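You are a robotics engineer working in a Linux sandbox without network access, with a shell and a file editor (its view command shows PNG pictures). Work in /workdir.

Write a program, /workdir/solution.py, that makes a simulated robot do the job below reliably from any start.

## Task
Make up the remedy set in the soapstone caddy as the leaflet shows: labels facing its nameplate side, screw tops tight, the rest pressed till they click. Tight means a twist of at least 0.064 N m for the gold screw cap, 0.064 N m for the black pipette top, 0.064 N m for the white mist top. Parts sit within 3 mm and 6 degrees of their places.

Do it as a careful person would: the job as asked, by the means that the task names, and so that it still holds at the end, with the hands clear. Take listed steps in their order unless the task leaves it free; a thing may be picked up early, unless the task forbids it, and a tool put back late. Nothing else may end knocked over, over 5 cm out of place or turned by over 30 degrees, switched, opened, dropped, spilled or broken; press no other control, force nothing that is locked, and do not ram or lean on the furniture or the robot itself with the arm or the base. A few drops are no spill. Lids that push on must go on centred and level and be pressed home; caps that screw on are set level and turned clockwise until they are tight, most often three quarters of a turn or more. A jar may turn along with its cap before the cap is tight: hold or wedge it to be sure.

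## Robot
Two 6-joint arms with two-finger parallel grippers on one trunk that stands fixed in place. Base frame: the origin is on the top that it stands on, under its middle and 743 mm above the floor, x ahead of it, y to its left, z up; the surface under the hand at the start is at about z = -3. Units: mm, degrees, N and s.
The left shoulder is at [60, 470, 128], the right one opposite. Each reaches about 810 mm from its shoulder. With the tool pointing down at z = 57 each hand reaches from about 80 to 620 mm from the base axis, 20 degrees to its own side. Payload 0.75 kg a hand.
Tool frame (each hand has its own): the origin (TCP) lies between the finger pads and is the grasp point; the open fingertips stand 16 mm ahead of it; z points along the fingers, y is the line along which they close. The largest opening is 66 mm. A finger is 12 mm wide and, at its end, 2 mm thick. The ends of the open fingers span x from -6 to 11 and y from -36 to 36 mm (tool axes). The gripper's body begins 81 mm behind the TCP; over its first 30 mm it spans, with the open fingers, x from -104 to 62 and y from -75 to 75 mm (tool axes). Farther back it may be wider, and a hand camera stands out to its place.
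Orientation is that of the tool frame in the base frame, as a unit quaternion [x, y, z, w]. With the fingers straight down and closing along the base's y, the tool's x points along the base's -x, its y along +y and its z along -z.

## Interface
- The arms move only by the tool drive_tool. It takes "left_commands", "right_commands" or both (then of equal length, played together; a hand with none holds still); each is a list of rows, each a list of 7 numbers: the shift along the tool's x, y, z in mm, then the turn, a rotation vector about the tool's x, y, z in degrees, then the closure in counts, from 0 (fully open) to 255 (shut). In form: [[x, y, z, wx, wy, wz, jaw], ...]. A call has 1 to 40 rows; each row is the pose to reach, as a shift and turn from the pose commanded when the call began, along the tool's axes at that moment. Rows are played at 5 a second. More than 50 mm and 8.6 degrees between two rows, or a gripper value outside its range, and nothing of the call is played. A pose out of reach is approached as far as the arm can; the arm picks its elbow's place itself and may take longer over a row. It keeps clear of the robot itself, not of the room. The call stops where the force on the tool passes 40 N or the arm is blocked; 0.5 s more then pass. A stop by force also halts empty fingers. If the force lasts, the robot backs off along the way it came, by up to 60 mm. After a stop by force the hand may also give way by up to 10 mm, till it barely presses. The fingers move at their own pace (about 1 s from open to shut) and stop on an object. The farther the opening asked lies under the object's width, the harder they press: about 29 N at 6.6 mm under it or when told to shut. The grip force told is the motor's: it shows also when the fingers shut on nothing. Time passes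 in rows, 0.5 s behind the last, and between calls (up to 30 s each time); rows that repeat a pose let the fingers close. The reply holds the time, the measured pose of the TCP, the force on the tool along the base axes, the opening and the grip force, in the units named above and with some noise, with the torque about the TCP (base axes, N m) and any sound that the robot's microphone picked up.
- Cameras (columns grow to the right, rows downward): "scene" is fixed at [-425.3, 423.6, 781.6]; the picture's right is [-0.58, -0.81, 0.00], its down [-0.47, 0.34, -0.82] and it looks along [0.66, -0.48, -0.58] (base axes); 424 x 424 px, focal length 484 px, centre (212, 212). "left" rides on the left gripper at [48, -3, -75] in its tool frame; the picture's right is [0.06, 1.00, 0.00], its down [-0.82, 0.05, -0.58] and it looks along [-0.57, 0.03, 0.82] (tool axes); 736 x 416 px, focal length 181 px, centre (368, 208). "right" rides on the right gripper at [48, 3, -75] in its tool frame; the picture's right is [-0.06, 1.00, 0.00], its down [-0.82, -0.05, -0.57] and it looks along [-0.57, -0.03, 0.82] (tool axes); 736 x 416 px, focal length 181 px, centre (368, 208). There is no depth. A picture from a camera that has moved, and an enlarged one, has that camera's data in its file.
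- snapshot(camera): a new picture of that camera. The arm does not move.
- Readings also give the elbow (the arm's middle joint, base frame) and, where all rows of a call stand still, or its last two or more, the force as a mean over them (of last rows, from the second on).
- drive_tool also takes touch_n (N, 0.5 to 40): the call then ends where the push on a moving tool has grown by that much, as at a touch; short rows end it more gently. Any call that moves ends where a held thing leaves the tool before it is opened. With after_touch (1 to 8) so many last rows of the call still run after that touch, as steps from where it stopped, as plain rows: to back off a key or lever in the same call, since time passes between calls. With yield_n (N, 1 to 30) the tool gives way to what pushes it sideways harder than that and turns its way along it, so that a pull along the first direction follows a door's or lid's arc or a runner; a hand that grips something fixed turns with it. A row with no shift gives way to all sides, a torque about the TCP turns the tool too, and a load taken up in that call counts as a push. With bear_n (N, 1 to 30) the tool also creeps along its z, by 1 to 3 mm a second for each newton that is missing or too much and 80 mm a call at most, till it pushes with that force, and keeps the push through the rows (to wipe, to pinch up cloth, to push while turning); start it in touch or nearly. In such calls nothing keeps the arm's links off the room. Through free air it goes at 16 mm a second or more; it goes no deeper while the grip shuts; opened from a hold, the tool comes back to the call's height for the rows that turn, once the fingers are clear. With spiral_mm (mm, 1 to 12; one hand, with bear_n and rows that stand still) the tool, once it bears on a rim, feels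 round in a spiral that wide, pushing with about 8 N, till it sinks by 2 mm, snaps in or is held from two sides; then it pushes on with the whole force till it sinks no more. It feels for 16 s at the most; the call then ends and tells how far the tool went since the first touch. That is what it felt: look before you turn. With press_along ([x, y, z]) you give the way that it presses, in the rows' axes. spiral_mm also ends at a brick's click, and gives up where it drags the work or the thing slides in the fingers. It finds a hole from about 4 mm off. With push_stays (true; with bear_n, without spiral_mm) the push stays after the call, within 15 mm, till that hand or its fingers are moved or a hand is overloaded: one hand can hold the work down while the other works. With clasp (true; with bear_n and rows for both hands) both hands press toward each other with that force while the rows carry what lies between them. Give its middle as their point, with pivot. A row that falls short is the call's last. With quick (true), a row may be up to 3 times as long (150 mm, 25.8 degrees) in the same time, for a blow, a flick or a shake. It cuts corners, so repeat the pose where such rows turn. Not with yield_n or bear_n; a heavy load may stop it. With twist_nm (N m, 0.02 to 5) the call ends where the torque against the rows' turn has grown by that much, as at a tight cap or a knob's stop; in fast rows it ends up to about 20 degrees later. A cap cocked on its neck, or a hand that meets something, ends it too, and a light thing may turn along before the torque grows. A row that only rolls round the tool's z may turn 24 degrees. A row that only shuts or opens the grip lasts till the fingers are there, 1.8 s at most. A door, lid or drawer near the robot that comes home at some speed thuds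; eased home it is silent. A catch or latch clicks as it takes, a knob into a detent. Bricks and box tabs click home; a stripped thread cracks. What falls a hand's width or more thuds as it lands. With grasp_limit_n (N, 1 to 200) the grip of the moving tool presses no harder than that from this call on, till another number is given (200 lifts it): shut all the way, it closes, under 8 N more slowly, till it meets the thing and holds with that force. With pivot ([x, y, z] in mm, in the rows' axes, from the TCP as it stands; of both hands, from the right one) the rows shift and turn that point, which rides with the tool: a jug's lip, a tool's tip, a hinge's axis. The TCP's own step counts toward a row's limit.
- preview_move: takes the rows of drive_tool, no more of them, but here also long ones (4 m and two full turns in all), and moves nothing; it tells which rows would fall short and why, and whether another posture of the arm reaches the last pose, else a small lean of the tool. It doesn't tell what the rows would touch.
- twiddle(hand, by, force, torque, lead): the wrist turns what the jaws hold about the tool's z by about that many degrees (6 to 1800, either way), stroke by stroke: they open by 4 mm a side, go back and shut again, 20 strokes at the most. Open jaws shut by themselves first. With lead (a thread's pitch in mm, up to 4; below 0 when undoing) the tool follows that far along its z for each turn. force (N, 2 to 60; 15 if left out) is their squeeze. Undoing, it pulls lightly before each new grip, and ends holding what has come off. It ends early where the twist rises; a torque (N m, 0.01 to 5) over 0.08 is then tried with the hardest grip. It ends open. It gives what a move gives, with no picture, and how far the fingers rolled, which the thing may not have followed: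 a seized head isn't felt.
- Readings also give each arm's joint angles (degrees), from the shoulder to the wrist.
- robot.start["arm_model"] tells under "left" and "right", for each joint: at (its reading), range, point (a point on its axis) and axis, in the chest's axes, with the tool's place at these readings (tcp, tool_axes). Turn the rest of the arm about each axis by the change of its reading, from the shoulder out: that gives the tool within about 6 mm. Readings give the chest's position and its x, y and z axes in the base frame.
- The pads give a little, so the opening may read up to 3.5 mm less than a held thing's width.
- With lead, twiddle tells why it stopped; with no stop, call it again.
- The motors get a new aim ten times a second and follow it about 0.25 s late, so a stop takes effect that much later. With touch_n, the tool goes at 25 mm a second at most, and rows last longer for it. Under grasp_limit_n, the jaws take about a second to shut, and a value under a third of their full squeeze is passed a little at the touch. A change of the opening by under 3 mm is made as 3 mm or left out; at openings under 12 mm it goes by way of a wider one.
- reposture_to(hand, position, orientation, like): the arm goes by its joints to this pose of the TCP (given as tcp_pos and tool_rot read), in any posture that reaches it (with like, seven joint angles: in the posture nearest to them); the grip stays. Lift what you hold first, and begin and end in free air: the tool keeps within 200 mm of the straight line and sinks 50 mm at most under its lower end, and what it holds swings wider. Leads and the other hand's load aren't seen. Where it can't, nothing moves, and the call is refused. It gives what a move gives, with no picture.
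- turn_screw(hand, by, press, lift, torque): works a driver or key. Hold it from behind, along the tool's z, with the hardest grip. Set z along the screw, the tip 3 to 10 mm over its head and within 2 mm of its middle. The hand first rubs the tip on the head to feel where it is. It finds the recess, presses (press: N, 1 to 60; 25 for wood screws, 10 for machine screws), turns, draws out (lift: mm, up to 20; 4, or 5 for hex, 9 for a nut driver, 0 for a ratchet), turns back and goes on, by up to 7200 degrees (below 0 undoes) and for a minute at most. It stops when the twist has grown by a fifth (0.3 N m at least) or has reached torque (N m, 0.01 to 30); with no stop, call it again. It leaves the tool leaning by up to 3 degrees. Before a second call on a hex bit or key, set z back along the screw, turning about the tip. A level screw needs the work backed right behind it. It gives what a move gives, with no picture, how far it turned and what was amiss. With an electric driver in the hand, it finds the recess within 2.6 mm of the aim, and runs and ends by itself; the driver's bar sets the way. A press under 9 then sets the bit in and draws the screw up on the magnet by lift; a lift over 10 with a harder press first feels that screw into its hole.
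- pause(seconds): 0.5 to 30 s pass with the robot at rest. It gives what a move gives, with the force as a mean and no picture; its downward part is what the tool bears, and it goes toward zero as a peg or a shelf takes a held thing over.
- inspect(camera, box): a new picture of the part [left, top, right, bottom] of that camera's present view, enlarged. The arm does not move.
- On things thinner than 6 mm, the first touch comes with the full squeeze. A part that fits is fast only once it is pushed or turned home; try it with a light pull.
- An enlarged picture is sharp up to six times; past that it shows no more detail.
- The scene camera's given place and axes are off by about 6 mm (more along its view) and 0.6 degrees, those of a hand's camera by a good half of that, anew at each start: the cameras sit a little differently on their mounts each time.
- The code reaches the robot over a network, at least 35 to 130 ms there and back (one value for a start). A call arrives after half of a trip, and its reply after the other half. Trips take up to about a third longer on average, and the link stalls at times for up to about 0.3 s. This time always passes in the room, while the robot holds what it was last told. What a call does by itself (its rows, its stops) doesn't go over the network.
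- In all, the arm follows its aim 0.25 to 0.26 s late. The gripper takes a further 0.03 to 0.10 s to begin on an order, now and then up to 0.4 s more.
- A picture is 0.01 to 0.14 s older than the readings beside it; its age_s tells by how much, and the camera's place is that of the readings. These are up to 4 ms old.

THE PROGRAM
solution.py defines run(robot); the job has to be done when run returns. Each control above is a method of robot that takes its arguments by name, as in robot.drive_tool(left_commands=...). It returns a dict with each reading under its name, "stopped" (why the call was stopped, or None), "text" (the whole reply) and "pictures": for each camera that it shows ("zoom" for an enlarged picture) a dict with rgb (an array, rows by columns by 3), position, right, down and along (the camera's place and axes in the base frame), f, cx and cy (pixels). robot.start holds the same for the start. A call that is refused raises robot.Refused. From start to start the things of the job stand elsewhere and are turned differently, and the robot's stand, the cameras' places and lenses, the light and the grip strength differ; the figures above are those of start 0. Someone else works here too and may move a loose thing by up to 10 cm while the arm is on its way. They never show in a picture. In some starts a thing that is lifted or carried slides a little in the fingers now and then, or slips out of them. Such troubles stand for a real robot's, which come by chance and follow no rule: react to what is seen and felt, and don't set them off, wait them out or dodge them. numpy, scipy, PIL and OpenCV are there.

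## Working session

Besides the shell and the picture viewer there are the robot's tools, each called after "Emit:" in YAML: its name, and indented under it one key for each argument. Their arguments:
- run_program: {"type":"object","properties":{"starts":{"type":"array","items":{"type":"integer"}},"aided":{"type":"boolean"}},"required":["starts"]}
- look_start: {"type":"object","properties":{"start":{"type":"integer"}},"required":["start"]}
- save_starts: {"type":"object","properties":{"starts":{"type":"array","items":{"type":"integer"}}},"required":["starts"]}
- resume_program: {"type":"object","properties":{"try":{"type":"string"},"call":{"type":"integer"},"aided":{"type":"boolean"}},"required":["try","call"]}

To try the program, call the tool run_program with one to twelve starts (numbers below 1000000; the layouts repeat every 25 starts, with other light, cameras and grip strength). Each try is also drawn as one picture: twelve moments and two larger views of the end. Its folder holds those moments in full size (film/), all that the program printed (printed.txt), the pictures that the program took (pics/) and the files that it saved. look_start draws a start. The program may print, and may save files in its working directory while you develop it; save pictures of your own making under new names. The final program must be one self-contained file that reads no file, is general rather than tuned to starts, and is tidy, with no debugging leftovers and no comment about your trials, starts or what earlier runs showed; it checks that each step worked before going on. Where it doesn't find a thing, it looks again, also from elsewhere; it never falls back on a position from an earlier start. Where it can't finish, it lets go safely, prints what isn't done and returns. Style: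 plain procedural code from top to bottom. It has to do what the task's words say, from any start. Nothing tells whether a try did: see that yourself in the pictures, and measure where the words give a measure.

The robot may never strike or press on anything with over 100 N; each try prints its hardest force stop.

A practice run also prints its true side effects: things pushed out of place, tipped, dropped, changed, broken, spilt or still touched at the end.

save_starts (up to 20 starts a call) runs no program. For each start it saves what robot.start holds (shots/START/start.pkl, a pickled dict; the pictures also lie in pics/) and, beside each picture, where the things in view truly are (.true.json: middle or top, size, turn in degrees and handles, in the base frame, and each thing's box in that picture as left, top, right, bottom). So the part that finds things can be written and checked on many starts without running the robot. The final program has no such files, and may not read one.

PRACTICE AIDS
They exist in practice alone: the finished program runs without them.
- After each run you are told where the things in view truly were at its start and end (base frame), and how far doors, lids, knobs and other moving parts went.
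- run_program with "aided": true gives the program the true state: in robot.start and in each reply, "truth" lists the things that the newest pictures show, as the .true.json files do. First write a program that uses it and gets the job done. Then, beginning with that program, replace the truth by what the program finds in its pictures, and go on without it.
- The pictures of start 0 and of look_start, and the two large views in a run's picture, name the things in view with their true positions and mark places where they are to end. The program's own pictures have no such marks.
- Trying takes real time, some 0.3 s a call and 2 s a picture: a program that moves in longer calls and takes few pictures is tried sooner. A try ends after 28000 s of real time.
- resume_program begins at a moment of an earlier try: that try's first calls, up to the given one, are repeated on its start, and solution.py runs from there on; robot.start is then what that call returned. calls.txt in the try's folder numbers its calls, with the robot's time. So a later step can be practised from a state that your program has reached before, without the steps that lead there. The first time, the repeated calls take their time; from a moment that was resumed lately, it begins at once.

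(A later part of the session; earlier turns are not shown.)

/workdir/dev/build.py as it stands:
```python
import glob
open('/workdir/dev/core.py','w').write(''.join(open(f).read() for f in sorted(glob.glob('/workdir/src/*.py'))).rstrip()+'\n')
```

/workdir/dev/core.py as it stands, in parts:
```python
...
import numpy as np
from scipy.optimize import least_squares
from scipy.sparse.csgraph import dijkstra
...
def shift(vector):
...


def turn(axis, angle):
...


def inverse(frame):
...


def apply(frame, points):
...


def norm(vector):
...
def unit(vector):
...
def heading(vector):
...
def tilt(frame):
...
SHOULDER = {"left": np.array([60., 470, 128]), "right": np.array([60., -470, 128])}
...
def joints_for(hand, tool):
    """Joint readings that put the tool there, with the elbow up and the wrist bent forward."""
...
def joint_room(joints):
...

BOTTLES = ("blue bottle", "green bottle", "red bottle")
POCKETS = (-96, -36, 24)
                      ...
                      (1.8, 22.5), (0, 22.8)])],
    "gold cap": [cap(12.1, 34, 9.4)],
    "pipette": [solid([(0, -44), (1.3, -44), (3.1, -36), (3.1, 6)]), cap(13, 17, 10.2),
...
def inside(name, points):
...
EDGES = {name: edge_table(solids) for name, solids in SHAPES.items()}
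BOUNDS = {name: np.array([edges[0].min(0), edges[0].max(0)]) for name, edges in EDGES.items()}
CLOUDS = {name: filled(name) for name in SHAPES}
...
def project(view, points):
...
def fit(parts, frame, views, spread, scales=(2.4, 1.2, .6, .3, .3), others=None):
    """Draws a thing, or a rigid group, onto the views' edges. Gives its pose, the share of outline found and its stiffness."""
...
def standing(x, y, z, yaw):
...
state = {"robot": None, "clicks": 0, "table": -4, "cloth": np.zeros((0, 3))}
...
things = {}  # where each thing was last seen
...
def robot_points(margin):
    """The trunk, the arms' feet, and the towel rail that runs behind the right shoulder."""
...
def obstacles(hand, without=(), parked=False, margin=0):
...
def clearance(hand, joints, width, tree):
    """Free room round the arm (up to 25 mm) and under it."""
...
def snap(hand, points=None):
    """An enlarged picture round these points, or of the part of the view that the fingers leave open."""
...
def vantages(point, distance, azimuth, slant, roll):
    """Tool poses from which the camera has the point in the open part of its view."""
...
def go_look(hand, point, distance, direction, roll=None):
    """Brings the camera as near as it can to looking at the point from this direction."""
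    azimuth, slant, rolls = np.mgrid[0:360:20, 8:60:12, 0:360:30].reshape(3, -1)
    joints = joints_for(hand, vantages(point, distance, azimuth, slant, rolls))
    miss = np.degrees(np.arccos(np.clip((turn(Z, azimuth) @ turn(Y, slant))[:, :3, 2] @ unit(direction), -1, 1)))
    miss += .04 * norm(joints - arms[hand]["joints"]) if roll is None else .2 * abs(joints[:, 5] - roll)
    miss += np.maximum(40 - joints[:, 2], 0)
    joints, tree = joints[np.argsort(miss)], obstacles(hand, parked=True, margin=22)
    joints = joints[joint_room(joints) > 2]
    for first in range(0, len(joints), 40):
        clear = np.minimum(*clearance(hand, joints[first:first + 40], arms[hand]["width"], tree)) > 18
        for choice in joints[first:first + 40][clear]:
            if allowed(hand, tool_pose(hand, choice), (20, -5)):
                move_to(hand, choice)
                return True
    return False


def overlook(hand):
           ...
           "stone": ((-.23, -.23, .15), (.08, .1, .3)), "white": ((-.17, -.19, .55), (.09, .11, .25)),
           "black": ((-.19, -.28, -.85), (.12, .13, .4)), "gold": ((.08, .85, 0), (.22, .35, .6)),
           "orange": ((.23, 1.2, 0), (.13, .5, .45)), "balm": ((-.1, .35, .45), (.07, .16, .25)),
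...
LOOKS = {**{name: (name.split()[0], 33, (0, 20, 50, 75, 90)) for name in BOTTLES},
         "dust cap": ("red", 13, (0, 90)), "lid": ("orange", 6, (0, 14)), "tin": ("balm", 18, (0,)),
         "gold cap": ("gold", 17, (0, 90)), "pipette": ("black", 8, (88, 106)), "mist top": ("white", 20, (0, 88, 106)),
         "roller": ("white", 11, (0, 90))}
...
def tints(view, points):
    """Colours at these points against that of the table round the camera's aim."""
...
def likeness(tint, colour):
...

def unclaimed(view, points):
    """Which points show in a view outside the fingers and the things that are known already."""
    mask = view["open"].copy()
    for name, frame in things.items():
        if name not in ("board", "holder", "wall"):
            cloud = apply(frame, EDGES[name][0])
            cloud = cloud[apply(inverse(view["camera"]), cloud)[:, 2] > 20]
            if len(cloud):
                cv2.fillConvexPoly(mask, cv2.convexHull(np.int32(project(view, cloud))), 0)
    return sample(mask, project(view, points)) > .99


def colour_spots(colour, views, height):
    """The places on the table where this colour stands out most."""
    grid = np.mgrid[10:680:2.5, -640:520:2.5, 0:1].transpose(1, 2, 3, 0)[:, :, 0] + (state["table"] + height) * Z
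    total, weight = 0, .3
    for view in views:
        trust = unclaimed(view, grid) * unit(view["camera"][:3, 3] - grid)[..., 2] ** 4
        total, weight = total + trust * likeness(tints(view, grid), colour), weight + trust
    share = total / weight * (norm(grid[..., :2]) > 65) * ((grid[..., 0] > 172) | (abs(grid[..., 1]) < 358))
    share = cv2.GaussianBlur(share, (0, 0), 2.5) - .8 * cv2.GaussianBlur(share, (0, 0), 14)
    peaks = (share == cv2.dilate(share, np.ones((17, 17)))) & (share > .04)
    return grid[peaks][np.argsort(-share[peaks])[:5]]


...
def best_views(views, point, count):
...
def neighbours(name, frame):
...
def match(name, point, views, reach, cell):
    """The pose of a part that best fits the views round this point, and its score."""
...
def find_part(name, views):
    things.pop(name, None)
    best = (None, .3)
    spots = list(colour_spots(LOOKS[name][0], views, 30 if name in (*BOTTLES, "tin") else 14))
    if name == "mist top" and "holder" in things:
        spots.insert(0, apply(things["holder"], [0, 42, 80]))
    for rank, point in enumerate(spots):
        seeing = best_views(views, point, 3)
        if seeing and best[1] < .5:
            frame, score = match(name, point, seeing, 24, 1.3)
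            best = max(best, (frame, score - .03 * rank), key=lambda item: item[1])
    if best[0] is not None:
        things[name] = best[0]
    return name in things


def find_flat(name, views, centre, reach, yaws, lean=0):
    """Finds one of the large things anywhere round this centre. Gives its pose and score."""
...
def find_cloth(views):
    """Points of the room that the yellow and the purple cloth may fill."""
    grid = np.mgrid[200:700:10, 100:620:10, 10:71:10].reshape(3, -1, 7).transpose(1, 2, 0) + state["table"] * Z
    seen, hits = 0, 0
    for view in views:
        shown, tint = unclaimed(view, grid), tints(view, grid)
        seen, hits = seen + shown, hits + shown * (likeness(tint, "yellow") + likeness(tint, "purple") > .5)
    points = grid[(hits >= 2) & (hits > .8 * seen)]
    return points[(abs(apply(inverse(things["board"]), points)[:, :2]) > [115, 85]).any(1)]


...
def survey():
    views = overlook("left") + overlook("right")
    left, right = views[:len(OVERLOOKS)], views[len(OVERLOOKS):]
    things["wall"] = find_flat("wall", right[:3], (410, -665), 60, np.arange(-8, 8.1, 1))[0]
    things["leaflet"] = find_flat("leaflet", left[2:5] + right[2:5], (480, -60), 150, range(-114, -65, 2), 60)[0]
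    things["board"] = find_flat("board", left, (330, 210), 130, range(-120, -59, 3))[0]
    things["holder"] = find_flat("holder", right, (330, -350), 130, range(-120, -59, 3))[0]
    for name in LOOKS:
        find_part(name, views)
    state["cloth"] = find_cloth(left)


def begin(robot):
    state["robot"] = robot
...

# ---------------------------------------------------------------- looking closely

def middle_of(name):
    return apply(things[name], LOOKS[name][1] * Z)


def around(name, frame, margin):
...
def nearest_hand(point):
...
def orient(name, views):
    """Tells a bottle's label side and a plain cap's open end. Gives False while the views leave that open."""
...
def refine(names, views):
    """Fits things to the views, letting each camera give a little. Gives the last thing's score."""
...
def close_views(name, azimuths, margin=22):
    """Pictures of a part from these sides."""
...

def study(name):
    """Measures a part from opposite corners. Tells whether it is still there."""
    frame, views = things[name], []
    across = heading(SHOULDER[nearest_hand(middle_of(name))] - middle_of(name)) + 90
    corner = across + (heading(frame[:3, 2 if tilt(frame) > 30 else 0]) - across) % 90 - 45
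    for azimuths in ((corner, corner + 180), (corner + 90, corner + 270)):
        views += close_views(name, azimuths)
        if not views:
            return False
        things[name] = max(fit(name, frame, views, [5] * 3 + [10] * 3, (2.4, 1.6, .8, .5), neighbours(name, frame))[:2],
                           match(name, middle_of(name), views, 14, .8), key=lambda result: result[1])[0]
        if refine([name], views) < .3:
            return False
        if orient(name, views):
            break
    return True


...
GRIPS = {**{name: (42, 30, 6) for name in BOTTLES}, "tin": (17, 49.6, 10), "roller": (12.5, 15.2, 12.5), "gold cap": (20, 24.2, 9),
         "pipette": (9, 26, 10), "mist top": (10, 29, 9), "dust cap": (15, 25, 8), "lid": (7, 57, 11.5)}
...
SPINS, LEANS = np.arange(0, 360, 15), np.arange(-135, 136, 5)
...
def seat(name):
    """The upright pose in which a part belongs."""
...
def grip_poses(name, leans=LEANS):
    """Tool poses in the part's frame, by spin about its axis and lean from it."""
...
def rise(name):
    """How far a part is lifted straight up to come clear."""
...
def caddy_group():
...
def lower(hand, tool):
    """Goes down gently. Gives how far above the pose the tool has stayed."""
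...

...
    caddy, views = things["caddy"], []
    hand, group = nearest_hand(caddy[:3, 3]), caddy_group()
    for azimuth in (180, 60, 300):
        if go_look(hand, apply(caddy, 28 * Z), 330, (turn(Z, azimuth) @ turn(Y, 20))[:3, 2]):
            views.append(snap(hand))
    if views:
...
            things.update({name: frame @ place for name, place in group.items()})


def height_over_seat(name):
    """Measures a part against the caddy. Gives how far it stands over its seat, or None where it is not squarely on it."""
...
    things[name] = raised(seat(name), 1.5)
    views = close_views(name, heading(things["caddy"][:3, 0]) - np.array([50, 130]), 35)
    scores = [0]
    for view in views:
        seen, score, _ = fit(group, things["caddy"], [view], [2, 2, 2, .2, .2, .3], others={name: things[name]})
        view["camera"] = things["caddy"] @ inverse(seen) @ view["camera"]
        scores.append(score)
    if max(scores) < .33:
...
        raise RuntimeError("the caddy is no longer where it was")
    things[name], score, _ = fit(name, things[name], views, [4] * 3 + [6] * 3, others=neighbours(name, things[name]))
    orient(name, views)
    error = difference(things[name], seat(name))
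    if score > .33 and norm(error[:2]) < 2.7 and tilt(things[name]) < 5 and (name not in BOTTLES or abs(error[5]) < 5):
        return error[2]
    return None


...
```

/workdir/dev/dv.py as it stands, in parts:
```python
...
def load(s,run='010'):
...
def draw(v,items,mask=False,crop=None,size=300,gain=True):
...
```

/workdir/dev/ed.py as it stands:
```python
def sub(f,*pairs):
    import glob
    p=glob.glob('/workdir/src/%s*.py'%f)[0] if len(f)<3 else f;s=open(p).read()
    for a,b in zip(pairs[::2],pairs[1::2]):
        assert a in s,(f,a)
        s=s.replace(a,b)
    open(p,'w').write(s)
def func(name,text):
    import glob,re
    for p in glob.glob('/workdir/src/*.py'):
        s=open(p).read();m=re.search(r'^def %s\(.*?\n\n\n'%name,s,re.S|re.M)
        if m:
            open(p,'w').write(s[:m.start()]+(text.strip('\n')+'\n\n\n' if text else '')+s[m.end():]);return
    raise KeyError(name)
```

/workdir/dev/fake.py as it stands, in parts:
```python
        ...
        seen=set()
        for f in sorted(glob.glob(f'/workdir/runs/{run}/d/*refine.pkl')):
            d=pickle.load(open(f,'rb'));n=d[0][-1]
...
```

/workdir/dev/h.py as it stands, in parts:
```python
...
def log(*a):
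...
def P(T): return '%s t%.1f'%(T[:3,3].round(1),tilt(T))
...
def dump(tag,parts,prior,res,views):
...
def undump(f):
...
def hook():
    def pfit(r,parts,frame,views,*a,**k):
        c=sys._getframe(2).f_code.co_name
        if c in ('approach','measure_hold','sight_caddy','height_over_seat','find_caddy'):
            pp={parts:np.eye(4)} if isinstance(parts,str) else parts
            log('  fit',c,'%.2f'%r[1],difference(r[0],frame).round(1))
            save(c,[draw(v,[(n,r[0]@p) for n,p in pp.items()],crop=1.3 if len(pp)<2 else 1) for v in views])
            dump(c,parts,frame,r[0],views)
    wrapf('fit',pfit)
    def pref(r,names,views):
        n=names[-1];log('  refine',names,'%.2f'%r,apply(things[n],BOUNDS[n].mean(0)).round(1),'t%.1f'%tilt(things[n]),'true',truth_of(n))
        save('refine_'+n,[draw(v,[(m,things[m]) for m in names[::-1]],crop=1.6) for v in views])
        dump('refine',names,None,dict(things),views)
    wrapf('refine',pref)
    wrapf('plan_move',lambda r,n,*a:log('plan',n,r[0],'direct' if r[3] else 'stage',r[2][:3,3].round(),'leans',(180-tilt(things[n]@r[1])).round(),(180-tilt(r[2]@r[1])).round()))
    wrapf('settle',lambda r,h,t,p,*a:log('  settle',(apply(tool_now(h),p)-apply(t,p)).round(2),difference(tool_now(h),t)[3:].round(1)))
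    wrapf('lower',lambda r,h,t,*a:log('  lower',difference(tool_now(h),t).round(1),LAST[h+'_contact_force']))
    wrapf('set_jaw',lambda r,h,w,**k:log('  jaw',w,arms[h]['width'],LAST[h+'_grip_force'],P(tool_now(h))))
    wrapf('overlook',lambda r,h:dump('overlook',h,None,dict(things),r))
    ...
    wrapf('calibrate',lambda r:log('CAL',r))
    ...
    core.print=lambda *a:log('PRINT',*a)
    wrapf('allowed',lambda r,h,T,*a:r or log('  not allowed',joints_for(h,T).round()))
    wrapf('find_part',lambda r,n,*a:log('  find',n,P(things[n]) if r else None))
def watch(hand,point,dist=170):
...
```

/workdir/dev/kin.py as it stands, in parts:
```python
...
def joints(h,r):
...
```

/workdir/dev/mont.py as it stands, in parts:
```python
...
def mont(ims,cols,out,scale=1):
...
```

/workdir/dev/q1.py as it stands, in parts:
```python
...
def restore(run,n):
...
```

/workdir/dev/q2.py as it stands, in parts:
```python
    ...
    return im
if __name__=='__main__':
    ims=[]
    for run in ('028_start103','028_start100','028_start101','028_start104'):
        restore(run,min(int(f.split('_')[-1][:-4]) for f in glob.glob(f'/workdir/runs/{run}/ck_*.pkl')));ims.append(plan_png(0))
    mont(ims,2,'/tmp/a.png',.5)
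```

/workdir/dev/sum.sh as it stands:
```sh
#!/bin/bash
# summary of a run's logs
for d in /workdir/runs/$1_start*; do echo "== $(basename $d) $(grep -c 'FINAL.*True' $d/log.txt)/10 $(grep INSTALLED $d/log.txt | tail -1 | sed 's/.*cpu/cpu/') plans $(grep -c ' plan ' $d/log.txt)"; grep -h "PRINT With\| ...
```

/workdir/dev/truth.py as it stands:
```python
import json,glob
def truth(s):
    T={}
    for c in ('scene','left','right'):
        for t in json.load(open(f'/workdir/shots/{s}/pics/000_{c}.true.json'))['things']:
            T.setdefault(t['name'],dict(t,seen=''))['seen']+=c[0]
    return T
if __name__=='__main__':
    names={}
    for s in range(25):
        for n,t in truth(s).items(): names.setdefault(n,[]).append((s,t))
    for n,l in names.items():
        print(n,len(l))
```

```bash
cd /workdir/dev; cat > q5.py <<'E'
from q2 import *
def first(run):
    restore(run,min(int(f.split('_')[-1][:-4]) for f in glob.glob(f'/workdir/runs/{run}/ck_*.pkl')));seen={}
    for f in sorted(glob.glob(f'/workdir/runs/{run}/d/*refine.pkl')):
        d=pickle.load(open(f,'rb'));n=d[0][-1]
        if n not in seen: things[n]=d[2][n];seen[n]=f
    return seen
def why(run,name):
    seen=first(run)
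    for n in list(SEATS)[:list(SEATS).index(name)]: things[n]=seat(n)
    if name not in BOTTLES: things[name]=standing(*things[name][:3,3],heading(things[name][:3,2]))@turn(Y,tilt(things[name]))
    print(run,name,P(things[name]),'axis',heading(things[name][:3,2]).round(),'table',round(state['table'],1));R=[]
    src={n:apply(T,CLOUDS[n]) for n,T in things.items() if n!=name};src.update(cloth=state['cloth'],robot=robot_points(0));src={n:cKDTree(p) for n,p in src.items()}
    for hand in HANDS:
        tree=obstacles(hand,[name],parked=True);tools=things[name]@grip_poses(name)
        for i,s in enumerate(SPINS):
            if name in BOTTLES and s%90: continue
            for j,l in enumerate(LEANS):
                t=tools[i,j]
                if 180-tilt(t)>68 or abs(t[2,1])>.6: continue
                q=joints_for(hand,shift(np.outer([0,.4,1],rise(name)*Z))@t)
                if joint_room(q).min()>1: r,f=np.min(clearance(hand,q,GRIPS[name][1]+6,tree),1);R.append((min(r+2,f),hand,s,l,r,f,q,180-tilt(t)))
    R.sort(key=lambda a:-a[0])
    for _,hand,s,l,r,f,q,le in R[:3]: print('  ',hand,s,l,'lean %d room %.1f floor %.1f'%(le,r,f),{n:round(float(v),1) for n in src if (v:=clearance(hand,q,GRIPS[name][1]+6,src[n])[0].min())<2})
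    return seen.get(name)
if __name__=='__main__':
    ims=[]
    for run,n in (('032_start108','red bottle'),('032_start109','gold cap'),('032_start111','green bottle'),('032_start121','green bottle')):
        f=why(run,n)
        if f: ims+=[draw(v,[(n,things[n])],crop=2) for v in undump(f)[3][:2]]
    mont(ims,6,'/tmp/a.png',.7)
E
python3 q5.py; grep -h "find " ../runs/032_start109/log.txt | head -10 | tr '\n' ';'; grep -h "find.*None" ../runs/032*/log.txt | awk '$1<150'
```

```text
032_start108 red bottle [396.4 315.3   6.4] t89.9 axis 19.0 table -8.4
   left 180 105 lean 15 room -4.7 floor 4.5 {'cloth': -4.7}
   left 0 -125 lean 35 room -5.7 floor 4.5 {'cloth': -5.7}
   left 0 -130 lean 40 room -6.2 floor 4.7 {'cloth': -6.2}
032_start109 gold cap [ 418.4 -234.6    2.7] t84.2 axis -91.0 table -1.2
   right 180 100 lean 15 room -2.9 floor -1.5 {'holder': -2.9}
   right 180 125 lean 40 room -2.3 floor -1.6 {'holder': -2.3}
   right 180 105 lean 20 room -2.0 floor -1.6 {'holder': -2.0}
032_start111 green bottle [275.6 376.1  10.8] t80.2 axis 63.0 table -3.9
   left 180 125 lean 44 room -8.1 floor 5.8 {'board': -2.2, 'tin': -0.9, 'cloth': -8.1}
   left 180 120 lean 39 room -8.1 floor 11.1 {'tin': 0.9, 'cloth': -8.1}
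   left 0 -130 lean 49 room -8.2 floor 11.3 {'cloth': -8.2}
032_start121 green bottle [414.  303.   14.7] t90.3 axis -12.0 table 0.1
   left 0 -70 lean 20 room -2.2 floor 3.8 {'cloth': -2.2}
   left 180 115 lean 24 room -2.2 floor 3.9 {'cloth': -2.2}
   left 0 -95 lean 4 room -2.5 floor 4.0 {'cloth': -2.5}
145   find blue bottle [352.6 290.8   9.5] t1.5;145   find green bottle [319.7 153.6   6.7] t1.1;145   find red bottle [219.3 280.7  15.4] t90.0;145   find dust cap [ 228.9 -440.2    1.1] t0.8;145   find lid [ 312.4 -278.9    8.3] t2.3;145   find tin [281.3 212.5   9. ] t2.1;145   find gold cap [ 418.4 -234.6    2.7] t84.2;145   find pipette None;145   find mist top [ 391.7 -344.3   62.8] t0.5;145   find roller [ 313.1 -521.7    8.7] t90.3;145   find pipette None
```

View /tmp/a.png

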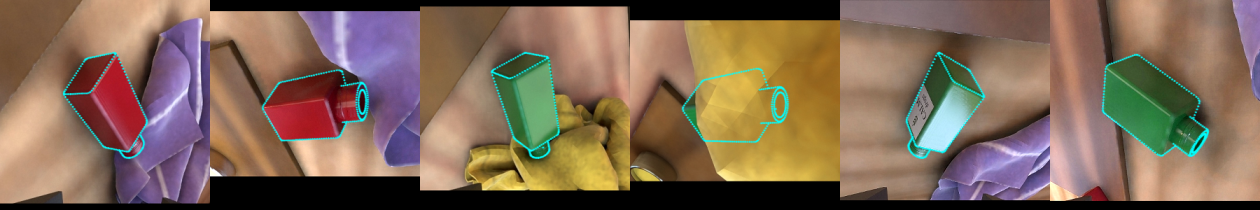

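```bash
cd /workdir/dev; cat > /tmp/e.py <<'E'
from ed import *
sub('a','from scipy.optimize','from scipy.ndimage import uniform_filter\nfrom scipy.optimize')
sub('g','''    points = grid[(hits >= 2) & (hits > .8 * seen)]''','''    share = uniform_filter(np.float32((hits >= 2) & (hits > .7 * seen)).reshape(50, 52, 8), 3, mode="nearest")
    points = grid[:, :-1][share.reshape(-1, 8)[:, :-1] > .85]''','10:71:10].reshape(3, -1, 7)','10:81:10].reshape(3, -1, 8)',
'''    joints = joints_for(hand, vantages(point, distance, azimuth, slant, rolls))
    miss = np.degrees(np.arccos(np.clip((turn(Z, azimuth) @ turn(Y, slant))[:, :3, 2] @ unit(direction), -1, 1)))
''','''    joints, tree = joints_for(hand, vantages(point, distance, azimuth, slant, rolls)), obstacles(hand, parked=True, margin=22)
    rays = (turn(Z, azimuth) @ turn(Y, slant))[:, :3, 2]
    miss = np.degrees(np.arccos(np.clip(rays @ unit(direction), -1, 1)))
    miss += 50 * (tree.query(point + np.multiply.outer([50, 65, 80, 110], rays), distance_upper_bound=12)[0] < 12).any(0)
''','''    joints, tree = joints[np.argsort(miss)], obstacles(hand, parked=True, margin=22)
''','''    joints = joints[np.argsort(miss)]
''')
func('grip_poses','''
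def grip_poses(name):
    """Tool poses in the part's frame, by spin about its axis and lean from it. A lying bottle may also be held lower."""
    height, _, ahead = GRIPS[name]
    poses = turn(Z, SPINS)[:, None] @ turn(Y, 180 + LEANS) @ shift([-2.5, 0, -ahead])
    heights = (height, height - 10) if name in BOTTLES and tilt(things[name]) > 45 else (height,)
    return np.hstack([shift(height * Z) @ poses for height in heights])
''')
E
python3 - < /tmp/e.py; python3 build.py; cat > s2.py <<'E'
from q2 import *
from truth import truth
def views_of(run):
    restore(run,min(int(f.split('_')[-1][:-4]) for f in glob.glob(f'/workdir/runs/{run}/ck_*.pkl')))
    fs=sorted(glob.glob(f'/workdir/runs/{run}/d/*overlook.pkl'))[:2];return undump(fs[0])[3]+undump(fs[1])[3]
if __name__=='__main__':
  for run in sys.argv[1:]:
    run=os.path.basename(run);V=views_of(run);T={NAMES.get(n,n):t for n,t in truth(int(run.split('start')[1])%25).items()}
    for n in LOOKS: things.pop(n,None)
    S=[];om=core.match
    def m(n,p,*a): r=om(n,p,*a);S.append((n,p,r));return r
    core.match=m;o=[]
    for n in LOOKS:
        core.find_part(n,V)
        if n not in T: continue
        e=norm(apply(things[n],BOUNDS[n].mean(0))[:2]-T[n]['centre'][:2]) if n in things else 999
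        if e>22: o.append('%s MISS true %s '%(n,T[n]['centre'])+str([(p[:2].round().tolist(),round(float(r[1]),2)) for k,p,r in S if k==n]))
    core.match=om;print(run,o,flush=True)
    ck=min(glob.glob(f'/workdir/runs/{run}/ck_*.pkl'),key=lambda f:int(f.split('_')[-1][:-4]));d=pickle.load(open(ck,'rb'));d[4]['cloth']=find_cloth(V[:8]);d[1].update(things);pickle.dump(d,open(ck,'wb'))
E
(python3 s2.py ../runs/028* ../runs/032_start105 & python3 s2.py ../runs/032_start1{07,08,09,11,12,21}; wait)
```

```text
028_start100 []
032_start107 []
028_start101 []
032_start108 []
032_start109 ['pipette MISS true [301.0, -295.0, 31.0] [([602.0, 318.0], 0.23), ([472.0, 318.0], 0.22), ([485.0, 415.0], 0.25), ([495.0, 280.0], 0.18), ([492.0, 128.0], 0.25)]']
028_start103 []
028_start104 []
032_start111 []
032_start105 []
032_start112 []
032_start121 []
```

```bash
cd /workdir/dev; cat > s3.py <<'E'
from s2 import *
run=sys.argv[1];V=views_of(run);ims=[]
for n,p in eval(sys.argv[2]):
    p=np.array(p,float);things.pop(n,None);print(n,colour_spots(LOOKS[n][0],V,14).round().tolist())
    B=best_views(V,p,3);T,s=match(n,p,B,24,1.3);print(P(T),s,[tints(v,apply(T,LOOKS[n][1]*Z)[None]).round(2) for v in B])
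    ims+=[draw(v,[(n,T)],crop=3) for v in B]
mont(ims,6,'/tmp/a.png',.7)
E
python3 s3.py 032_start109 '[("gold cap",(358,-537,11)),("pipette",(301,-295,31))]'
```

```text
gold cap [[275.0, 395.0, 13.0], [350.0, 392.0, 13.0], [385.0, 472.0, 13.0], [220.0, 485.0, 13.0], [348.0, -532.0, 13.0]]
[ 351.7 -522.7   11.1] t87.1 0.6644069468553935 [array([[ 0.47,  1.57, -0.57]]), array([[ 0.55,  1.44, -0.65]]), array([[ 0.63,  1.11, -1.06]])]
pipette [[602.0, 318.0, 13.0], [472.0, 318.0, 13.0], [485.0, 415.0, 13.0], [495.0, 280.0, 13.0], [385.0, -365.0, 13.0]]
[ 299.1 -296.1   32.5] t90.7 0.6312921176542192 [array([[-0.27, -0.33, -1.3 ]]), array([[-0.22, -0.4 , -1.06]]), array([[-0.25, -0.22, -0.09]])]
```

View /tmp/a.png

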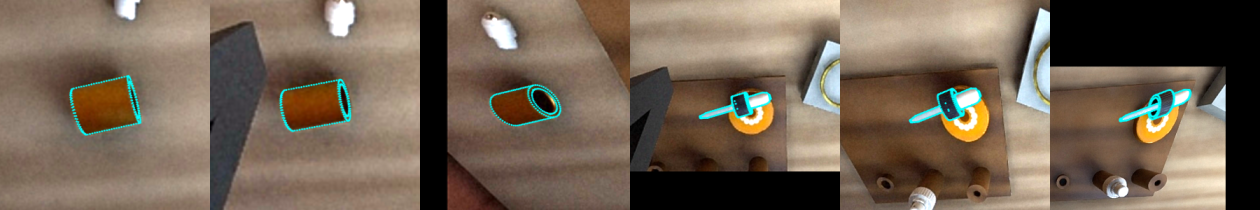

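```bash
cd /workdir/dev; grep -h " refine " ../runs/0{28,32}*/log.txt | sed "s/.*\['\(.*\)'\] \([0-9.]*\) .*/\1 \2/" | sort | uniq | awk '{v=$NF; $NF=""; if(c[$0]++<5) a[$0]=a[$0]" "v} END{for(k in a) print k a[k]}'; cat > /tmp/e.py <<'E'
from ed import *
sub('g','"gold": ((.08, .85, 0), (.22, .35, .6))','"gold": ((.2, 1.05, -.2), (.28, .42, .7))','score - .03 * rank','score - .01 * rank',
'''def unclaimed(view, points):
    """Which points show in a view outside the fingers and the things that are known already."""
    mask = view["open"].copy()
    for name, frame in things.items():
        if name not in ("board", "holder", "wall"):
            cloud = apply(frame, EDGES[name][0])
            cloud = cloud[apply(inverse(view["camera"]), cloud)[:, 2] > 20]
            if len(cloud):
                cv2.fillConvexPoly(mask, cv2.convexHull(np.int32(project(view, cloud))), 0)
''','''def unclaimed(view, points, names):
    """Which points show in a view outside the fingers and outside those of these things that are known already."""
    mask = view["open"].copy()
    for name in things.keys() & names:
        cloud = apply(things[name], EDGES[name][0])
        cloud = cloud[apply(inverse(view["camera"]), cloud)[:, 2] > 20]
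        if len(cloud):
            cv2.fillConvexPoly(mask, cv2.convexHull(np.int32(project(view, cloud))), 0)
''','''        trust = unclaimed(view, grid) * unit(view["camera"][:3, 3] - grid)[..., 2] ** 4
        total, weight = total + trust * likeness(tints(view, grid), colour), weight + trust
''','''        trust = unclaimed(view, grid, ["leaflet"]) * unit(view["camera"][:3, 3] - grid)[..., 2] ** 4
        fresh = .3 + .7 * unclaimed(view, grid, ["caddy", *LOOKS])
        total, weight = total + trust * fresh * likeness(tints(view, grid), colour), weight + trust
''','''    peaks = (share == cv2.dilate(share, np.ones((17, 17)))) & (share > .04)
    return grid[peaks][np.argsort(-share[peaks])[:5]]''','''    peaks = (share == cv2.dilate(share, np.ones((17, 17)))) & (share > .02)
    off_cloth = cKDTree(state["cloth"][:, :2]).query(grid[peaks][:, :2])[0] > 35
    return grid[peaks][np.argsort(-share[peaks] * (.2 + off_cloth))[:12]]''',
'shown, tint = unclaimed(view, grid),','shown, tint = unclaimed(view, grid, ["leaflet"]),',
'''    for name in LOOKS:
        find_part(name, views)
    state["cloth"] = find_cloth(left)
''','''    state["cloth"] = find_cloth(left)
    for name in LOOKS:
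        find_part(name, views)
''')
func('study','''
def study(name):
    """Measures a part from opposite corners. Gives the share of its outline that was found there."""
    frame, views, score = things[name], [], 0
    across = heading(SHOULDER[nearest_hand(middle_of(name))] - middle_of(name)) + 90
    corner = across + (heading(frame[:3, 2 if tilt(frame) > 30 else 0]) - across) % 90 - 45
    for azimuths in ((corner, corner + 180), (corner + 90, corner + 270)):
        views += close_views(name, azimuths)
        if views:
            things[name] = max(fit(name, frame, views, [5] * 3 + [10] * 3, (2.4, 1.6, .8, .5), neighbours(name, frame))[:2],
                               match(name, middle_of(name), views, 14, .8), key=lambda result: result[1])[0]
            score = refine(name, views)
            if score < .25 or orient(name, views) and score > SURE:
                break
    return score
''')
func('refine','''
def refine(name, views):
    """Fits a part to the views, letting each camera give a little. Gives its score."""
    others = neighbours(name, things[name])
    for scales in ((2.4, 1.2, .8), (.8, .4), (.4, .3)):
        things[name], score, _ = fit(name, things[name], views, [4] * 3 + [6] * 3, scales, others)
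        for view in views:
            seen = fit(name, things[name], [view], [.7] * 3 + [.1] * 3, scales[-2:], others)[0]
            view["camera"] = things[name] @ inverse(seen) @ view["camera"]
    return score
''')
func('locate','''
def views_round(point):
    hand = nearest_hand(point)
    return [snap(hand) for azimuth in (180, 60, 300) if go_look(hand, point, 320, (turn(Z, azimuth) @ turn(Y, 20))[:3, 2])]


def locate(name):
    """Looks for a part where it was last seen, then round that place, then all over the table."""
    point, best = middle_of(name) if name in things else None, (.33, None)
    for search in ("here", "round", "everywhere") if name in things else ("everywhere",):
        if search != "here":
            find_part(name, views_round(point) if search == "round" else overlook("left") + overlook("right"))
        if name in things:
            best = max(best, (study(name), things.pop(name)), key=lambda item: item[0])
        if best[0] > SURE:
            break
    if best[1] is None:
        raise RuntimeError("the " + name + " is not to be seen")
    things[name] = best[1]
''')
sub('h','''looking closely

''','''looking closely

SURE = .45  # share of a part's outline that leaves no doubt that it is there


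''')
func('find_caddy','''
def find_caddy():
    """Looks for the caddy round its last place; what is in it goes along."""
    caddy, group = things["caddy"], caddy_group()
    views = views_round(apply(caddy, 28 * Z))
    if views:
        guess, score = find_flat("caddy", views, caddy[:2, 3], 130, heading(caddy[:3, 0]) + np.arange(-45, 46, 3))
        if score > .3:
            frame = fit(group, guess, views, [5, 5, .5, .1, .1, 3])[0]
            things.update({name: frame @ place for name, place in group.items()})
''')
sub('/workdir/dev/h.py',"n=names[-1];log('  refine'","n=names;names=[n];log('  refine'")
sub('l','''    last, group = things.get(name), caddy_group()
''','''    group = caddy_group()
''','''        things[name] = last
''','')
E
python3 - < /tmp/e.py; python3 build.py; sed -i 's/        if n not in T: continue/        if n not in T: o.append((n,n in things and things[n][:2,3].round().tolist()));continue/' s2.py; (python3 s2.py ../runs/028* ../runs/032_start105 & python3 s2.py ../runs/032_start1{07,08,09,11,12,21}; wait);  (python3 fake.py ../runs/032_start1{08,09} ../runs/028_start103 & python3 fake.py ../runs/032_start1{11,21}; wait)
```

```text
roller  0.14 0.54 0.57 0.58 0.59
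lid  0.66 0.74 0.76 0.77
gold cap  0.03 0.61 0.63 0.64 0.68
blue bottle  0.60 0.61 0.62 0.63 0.64
dust cap  0.64 0.69 0.76
mist top  0.56 0.60 0.61 0.63
tin  0.04 0.57 0.60 0.61 0.62
green bottle  0.21 0.33 0.34 0.35 0.36
red bottle  0.05 0.31 0.51 0.52 0.53
pipette  0.51 0.52 0.53 0.54 0.55
032_start107 []
028_start100 [('roller', [194.0, -462.0])]
028_start101 []
032_start108 []
032_start109 ['blue bottle MISS true [347.0, 294.0, 40.0] [([360.0, 292.0], 0.4), ([302.0, -288.0], 0.25), ([515.0, 112.0], 0.33), ([548.0, 90.0], 0.27), ([172.0, 402.0], 0.25), ([340.0, 18.0], 0.68)]', 'green bottle MISS true [316.0, 155.0, 40.0] [([318.0, 150.0], 0.41), ([280.0, 225.0], 0.24), ([385.0, -268.0], 0.24), ([388.0, -332.0], 0.2), ([292.0, -285.0], 0.26), ([308.0, -102.0], 0.57)]']
028_start103 ['blue bottle MISS true [375.0, 343.0, 40.0] [([392.0, 338.0], 0.44), ([290.0, -170.0], 0.16), ([572.0, -232.0], 0.34), ([175.0, 388.0], 0.19), ([362.0, 92.0], 0.54), ([590.0, 138.0], 0.23), ([365.0, 32.0], 0.54), ([368.0, -28.0], 0.67)]', 'green bottle MISS true [368.0, 197.0, 40.0] [([372.0, 192.0], 0.48), ([305.0, 262.0], 0.23), ([225.0, -55.0], 0.17), ([398.0, -235.0], 0.26), ([50.0, 352.0], 0.33), ([175.0, 488.0], 0.15), ([402.0, -302.0], 0.25), ([282.0, -168.0], 0.19), ([382.0, -35.0], 0.64)]']
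032_start111 []
028_start104 []
032_start105 []
032_start112 ['dust cap MISS true [328.0, -559.0, 8.0] [([330.0, -560.0], 0.5), ([412.0, -442.0], 0.32), ([335.0, -372.0], 0.45), ([398.0, 48.0], 0.61)]']
032_start121 []
032_start111 |blue l0/0 |gree l~15/65 r0/0 |red  l60/30 |tin l24/24 |roll r24/65 |gold r39/49 |pipe r49/39 |mist r0/0 |dust r1/0 |lid r0/0
032_start108 |blue l0/0 |gree l4/4 |red  l~5/5 l55/34 |tin l~0/0 r0/0 |roll r24/65 |gold r~5/4 l34/54 |pipe r51/54 |mist r0/0 |dust r1/0 |lid r0/0
032_start121 |blue l0/0 |gree l40/50 |red  l14/15 |tin l~0/0 r0/0 |roll r~4/5 l39/50 |gold r30/59 |pipe r45/45 |mist r0/0 |dust r25/65 |lid r0/0
032_start109 |blue l0/0 |gree l10/10 |red  l60/30 |tin l~0/0 r0/0 |roll r38/54 |gold r~3/0 l39/49 |pipe r35/54 |mist r0/0 |dust r0/0 |lid r2/0
028_start103 |blue l0/0 |gree l0/0 |red  l~9/10 l55/34 |tin l24/24 |roll r29/59 |gold r34/54 |pipe r25/65 |mist r0/0 |dust r1/0 |lid r0/0
```

```bash
cd /workdir/dev; cat > /tmp/e.py <<'E'
from ed import *
func('find_part','''
def doubt(name, frame, views):
    """What speaks against a part being there: the lack of its colour, and room that other things fill."""
    cloud = apply(frame, CLOUDS[name])
    band = cloud[abs(CLOUDS[name][:, 2] - LOOKS[name][1]) < 8]
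    colour = np.mean([likeness(tints(view, band), LOOKS[name][0]) for view in views])
    overlap = sum(inside(other, apply(inverse(place), cloud)).mean() for other, place in neighbours(name, frame).items())
    return max(.35 - 1.5 * colour, 0) + .5 * overlap


def find_part(name, views):
    things.pop(name, None)
    best = (None, .25)
    spots = list(colour_spots(LOOKS[name][0], views, 30 if name in (*BOTTLES, "tin") else 14))
    if name == "mist top" and "holder" in things:
        spots.insert(0, apply(things["holder"], [0, 42, 80]))
    for rank, point in enumerate(spots):
        seeing = best_views(views, point, 3)
        if seeing and best[1] < .52 - .02 * rank:
            frame, score = match(name, point, seeing, 24, 1.3)
            best = max(best, (frame, score - doubt(name, frame, seeing) - .02 * rank), key=lambda item: item[1])
    if best[0] is not None:
        things[name] = best[0]
''')
sub('/workdir/dev/h.py',"P(things[n]) if r else None","P(things[n]) if n in things else None")
sub('/workdir/dev/s2.py',"S.append((n,p,r))","S.append((n,p,(*r,doubt(n,r[0],a[0]))))","round(float(r[1]),2))","round(float(r[1]),2),round(float(r[2]),2))","print(run,o,","print(run,len(S),' '.join('%s %d-%d'%(k[:3],100*r[1],100*r[2]) for k,p,r in S if k in things and r[0] is things[k] and r[1]-r[2]<.5),o,")
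E
python3 - < /tmp/e.py; python3 build.py; (python3 s2.py ../runs/028* ../runs/032_start105 & python3 s2.py ../runs/032_start1{07,08,09,11,12,21}; wait)
```

```text
028_start100 32 tin 45-0 mis 47-17 rol 40-0 [('roller', [194.0, -462.0])]
032_start107 27 pip 48-0 mis 42-17 rol 47-0 []
028_start101 23 mis 47-17 rol 48-0 []
032_start108 31 gre 46-0 mis 42-17 rol 42-0 []
028_start103 39 blu 43-0 gre 48-0 red 49-0 tin 45-0 gol 47-0 mis 46-17 rol 41-0 []
032_start109 46 blu 39-0 gre 41-0 red 48-0 tin 44-0 mis 51-17 rol 48-0 ['pipette MISS true [301.0, -295.0, 31.0] [([492.0, 128.0], 0.25, 0.19), ([172.0, 512.0], 0.23, 0.34), ([565.0, 65.0], 0.16, 0.29), ([382.0, -365.0], 0.18, 0.55), ([355.0, 10.0], 0.27, 0.25), ([642.0, -268.0], 0.22, 0.3), ([332.0, -48.0], 0.33, 0.27), ([310.0, -105.0], 0.29, 0.25), ([310.0, -320.0], 0.38, 0.0), ([420.0, -378.0], 0.12, 0.3), ([172.0, 410.0], 0.15, 0.0)]']
028_start104 35 gre 45-0 tin 53-14 mis 43-17 []
032_start111 31 gre 49-0 pip 49-0 mis 43-17 rol 41-0 []
032_start105 28 mis 47-17 rol 37-0 []
032_start112 32 dus 49-0 gol 45-0 rol 40-0 ['mist top MISS true [341.0, -357.0, 54.0] [([343.0, -359.0], 0.37, 0.17), ([192.0, -360.0], 0.17, 0.0), ([582.0, 88.0], 0.21, 0.0), ([538.0, -312.0], 0.16, 0.0), ([605.0, -318.0], 0.15, 0.0), ([392.0, 518.0], 0.13, 0.13), ([192.0, 422.0], 0.18, 0.26), ([305.0, 335.0], 0.18, 0.29), ([348.0, 322.0], 0.16, 0.06), ([355.0, 2.0], 0.29, 0.25), ([368.0, -378.0], 0.38, 0.17), ([302.0, 22.0], 0.24, 0.21), ([438.0, 448.0], 0.15, 0.0)]']
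032_start121 23 mis 51-17 rol 45-0 []
```

```bash
cd /workdir/dev; cat > /tmp/e.py <<'E'
from ed import *
sub('g','''    cloud = apply(frame, CLOUDS[name])
    band = cloud[abs(CLOUDS[name][:, 2] - LOOKS[name][1]) < 8]
''','''    band = apply(frame, CLOUDS[name][abs(CLOUDS[name][:, 2] - LOOKS[name][1]) < 8])
''','apply(inverse(place), cloud)).mean()','apply(inverse(place), band)).mean()','seeing) - .02 * rank','seeing) - .005 * rank','best[1] < .52 - .02 * rank','best[1] < .5 - .015 * rank','> 172) | (abs(grid[..., 1]) < 358)','> 179) | (abs(grid[..., 1]) < 351)')
E
python3 - < /tmp/e.py; python3 build.py; (python3 s2.py ../runs/032_start109 & python3 s2.py ../runs/032_start112; wait); python3 fake.py ../runs/032_start112; cat ../solution.py
```

```text
032_start112 27 dus 49-0 gol 45-0 mis 37-0 rol 40-0 []
032_start109 35 blu 39-0 gre 41-0 red 48-0 tin 44-0 pip 38-0 rol 48-0 []
032_start112 |blue l0/0 |gree l9/9 |red  r20/20 |tin l~0/0 r0/0 |roll r33/54 |gold r24/65 |pipe r~2/0 l45/45 |mist r1/0 |dust r1/0 |lid r2/0
import sys; sys.path.insert(0,'/workdir/dev')
from h import *
def run(robot):
    full(robot)
```

Emit:
run_program:
  starts: [106,111]
  aided: true

```text
start 106: the program ran to its end; ended at 1649 s after 1345 calls; force stops 0; side effects: none; picture: runs/034_start106/film.png
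truly, at the start (base frame, mm): soapstone caddy middle [337.0, -99.0, 12.0], turned -78.0 degrees; blue square bottle middle [328.0, 271.0, 37.0], turned -82.0 degrees; green square bottle middle [345.0, 55.0, 27.0], turned 81.0 degrees; red square bottle middle [273.0, 337.0, 29.0], turned -131.0 degrees; open balm tin middle [258.0, 191.0, 15.0], turned -82.0 degrees; roller ball insert middle [187.0, -243.0, 3.0], turned 98.0 degrees; gold screw cap middle [348.0, -442.0, 16.0], turned 44.0 degrees; black pipette top middle [256.0, -168.0, 8.0], turned 1.0 degrees; white mist top middle [377.0, -358.0, 54.0], turned -86.0 degrees; red dust cap middle [308.0, -297.0, 16.0], turned -52.0 degrees; orange tin lid middle [203.0, -146.0, 1.0], turned 75.0 degrees; cap holder middle [335.0, -361.0, 26.0], turned -86.0 degrees; leaflet middle [558.0, -37.0, 128.0], turned -93.0 degrees; bottle board middle [298.0, 196.0, -1.0], turned -82.0 degrees
truly, at the end (base frame, mm): soapstone caddy middle [337.0, -99.0, 12.0], turned -78.0 degrees; blue square bottle middle [318.0, -5.0, 40.0], turned -81.0 degrees; green square bottle middle [330.0, -64.0, 40.0], turned -81.0 degrees; red square bottle middle [342.0, -122.0, 40.0], turned -79.0 degrees; open balm tin middle [355.0, -190.0, 35.0], turned 9.0 degrees; gold screw cap middle [318.0, -5.0, 76.0], turned 10.0 degrees; black pipette top middle [330.0, -64.0, 59.0], turned 84.0 degrees; white mist top middle [342.0, -122.0, 56.0], turned 29.0 degrees; red dust cap middle [342.0, -122.0, 90.0], turned 56.0 degrees; orange tin lid middle [355.0, -190.0, 45.0], turned -9.0 degrees; yellow t-shirt middle [274.0, 464.0, 30.0], its own corners (two of the hem, then the upper outer ends) [[214.0, 455.0, -3.0], [270.0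, 464.0, -3.0], [315.0, 371.0, -4.0], [226.0, 529.0, -4.0]], the middle of its top edge [359.0, 454.0, -3.0], 19% lying open; cap holder middle [335.0, -361.0, 26.0], turned -86.0 degrees; bottle board middle [298.0, 196.0, -1.0], turned -82.0 degrees; purple cloth middle [511.0, 339.0, 13.0], its own corners [[538.0, 380.0, -2.0], [587.0, 261.0, -4.0], [498.0, 362.0, 36.0], [462.0, 435.0, -4.0]], 27% lying open

start 111: the program ran to its end; ended at 1707 s after 1339 calls; force stops 0; side effects: none; picture: runs/034_start111/film.png
truly, at the start (base frame, mm): soapstone caddy middle [284.0, -56.0, 13.0], turned -98.0 degrees; blue square bottle middle [354.0, 316.0, 38.0], turned -93.0 degrees; green square bottle middle [285.0, 409.0, 16.0], turned 154.0 degrees; red square bottle middle [422.0, 200.0, 11.0], turned 126.0 degrees; open balm tin middle [270.0, 250.0, 16.0], turned -93.0 degrees; roller ball insert middle [483.0, -329.0, 4.0], turned -51.0 degrees; gold screw cap middle [516.0, -358.0, 9.0], turned 137.0 degrees; black pipette top middle [221.0, -418.0, 9.0], turned 120.0 degrees; white mist top middle [375.0, -324.0, 55.0], turned -88.0 degrees; red dust cap middle [385.0, -45.0, 9.0], turned 119.0 degrees; orange tin lid middle [209.0, -259.0, 2.0], turned 111.0 degrees; cap holder middle [333.0, -326.0, 27.0], turned -88.0 degrees; leaflet middle [598.0, -54.0, 129.0], turned -85.0 degrees; bottle board middle [310.0, 248.0, 0.0], turned -93.0 degrees; purple cloth middle [531.0, 368.0, 14.0], its own corners [[559.0, 409.0, -1.0], [604.0, 288.0, -3.0], [518.0, 392.0, 37.0], [485.0, 466.0, -3.0]], 27% lying open
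truly, at the end (base frame, mm): soapstone caddy middle [284.0, -56.0, 13.0], turned -98.0 degrees; blue square bottle middle [298.0, 39.0, 41.0], turned -100.0 degrees; green square bottle middle [289.0, -20.0, 41.0], turned -100.0 degrees; red square bottle middle [281.0, -80.0, 41.0], turned -100.0 degrees; open balm tin middle [272.0, -147.0, 36.0], turned -16.0 degrees; roller ball insert middle [298.0, 39.0, 78.0], turned 127.0 degrees; gold screw cap middle [298.0, 39.0, 77.0], turned 109.0 degrees; black pipette top middle [289.0, -20.0, 60.0], turned -25.0 degrees; white mist top middle [281.0, -80.0, 57.0], turned 106.0 degrees; red dust cap middle [281.0, -80.0, 91.0], turned -132.0 degrees; orange tin lid middle [272.0, -147.0, 46.0], turned 54.0 degrees; yellow t-shirt middle [299.0, 502.0, 28.0], its own corners (two of the hem, then the upper outer ends) [[237.0, 494.0, -2.0], [294.0, 502.0, -2.0], [335.0, 407.0, -3.0], [252.0, 567.0, -3.0]], the middle of its top edge [382.0, 488.0, -2.0], 19% lying open; cap holder middle [333.0, -326.0, 27.0], turned -88.0 degrees; bottle board middle [310.0, 248.0, 0.0], turned -93.0 degrees; purple cloth middle [531.0, 368.0, 14.0], its own corners [[559.0, 409.0, -1.0], [604.0, 288.0, -3.0], [518.0, 392.0, 37.0], [485.0, 466.0, -3.0]], 27% lying open
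```

```bash
cd /workdir; dev/sum.sh 034 8
```

```text
== 034_start106 10/10 cpu 111 plans 14
327   reply drive_tool {'stopped': 'stopped in row 8 (right hand): the held thing left the tool; the commanded pose is now the measured one'}
327 PRINT With the red bottle: stopped in row 8 (right hand): the held thing left the tool; the commanded pose is now the measured one
== 034_start111 10/10 cpu 106 plans 15
395   reply drive_tool {'stopped': 'stopped in row 8 (right hand): the held thing left the tool; the commanded pose is now the measured one'}
395 PRINT With the red bottle: stopped in row 8 (right hand): the held thing left the tool; the commanded pose is now the measured one
519   reply drive_tool {'stopped': 'stopped in row 8 (left hand): the held thing left the tool; the commanded pose is now the measured one'}
519 PRINT With the tin: stopped in row 8 (left hand): the held thing left the tool; the commanded pose is now the measured one
```

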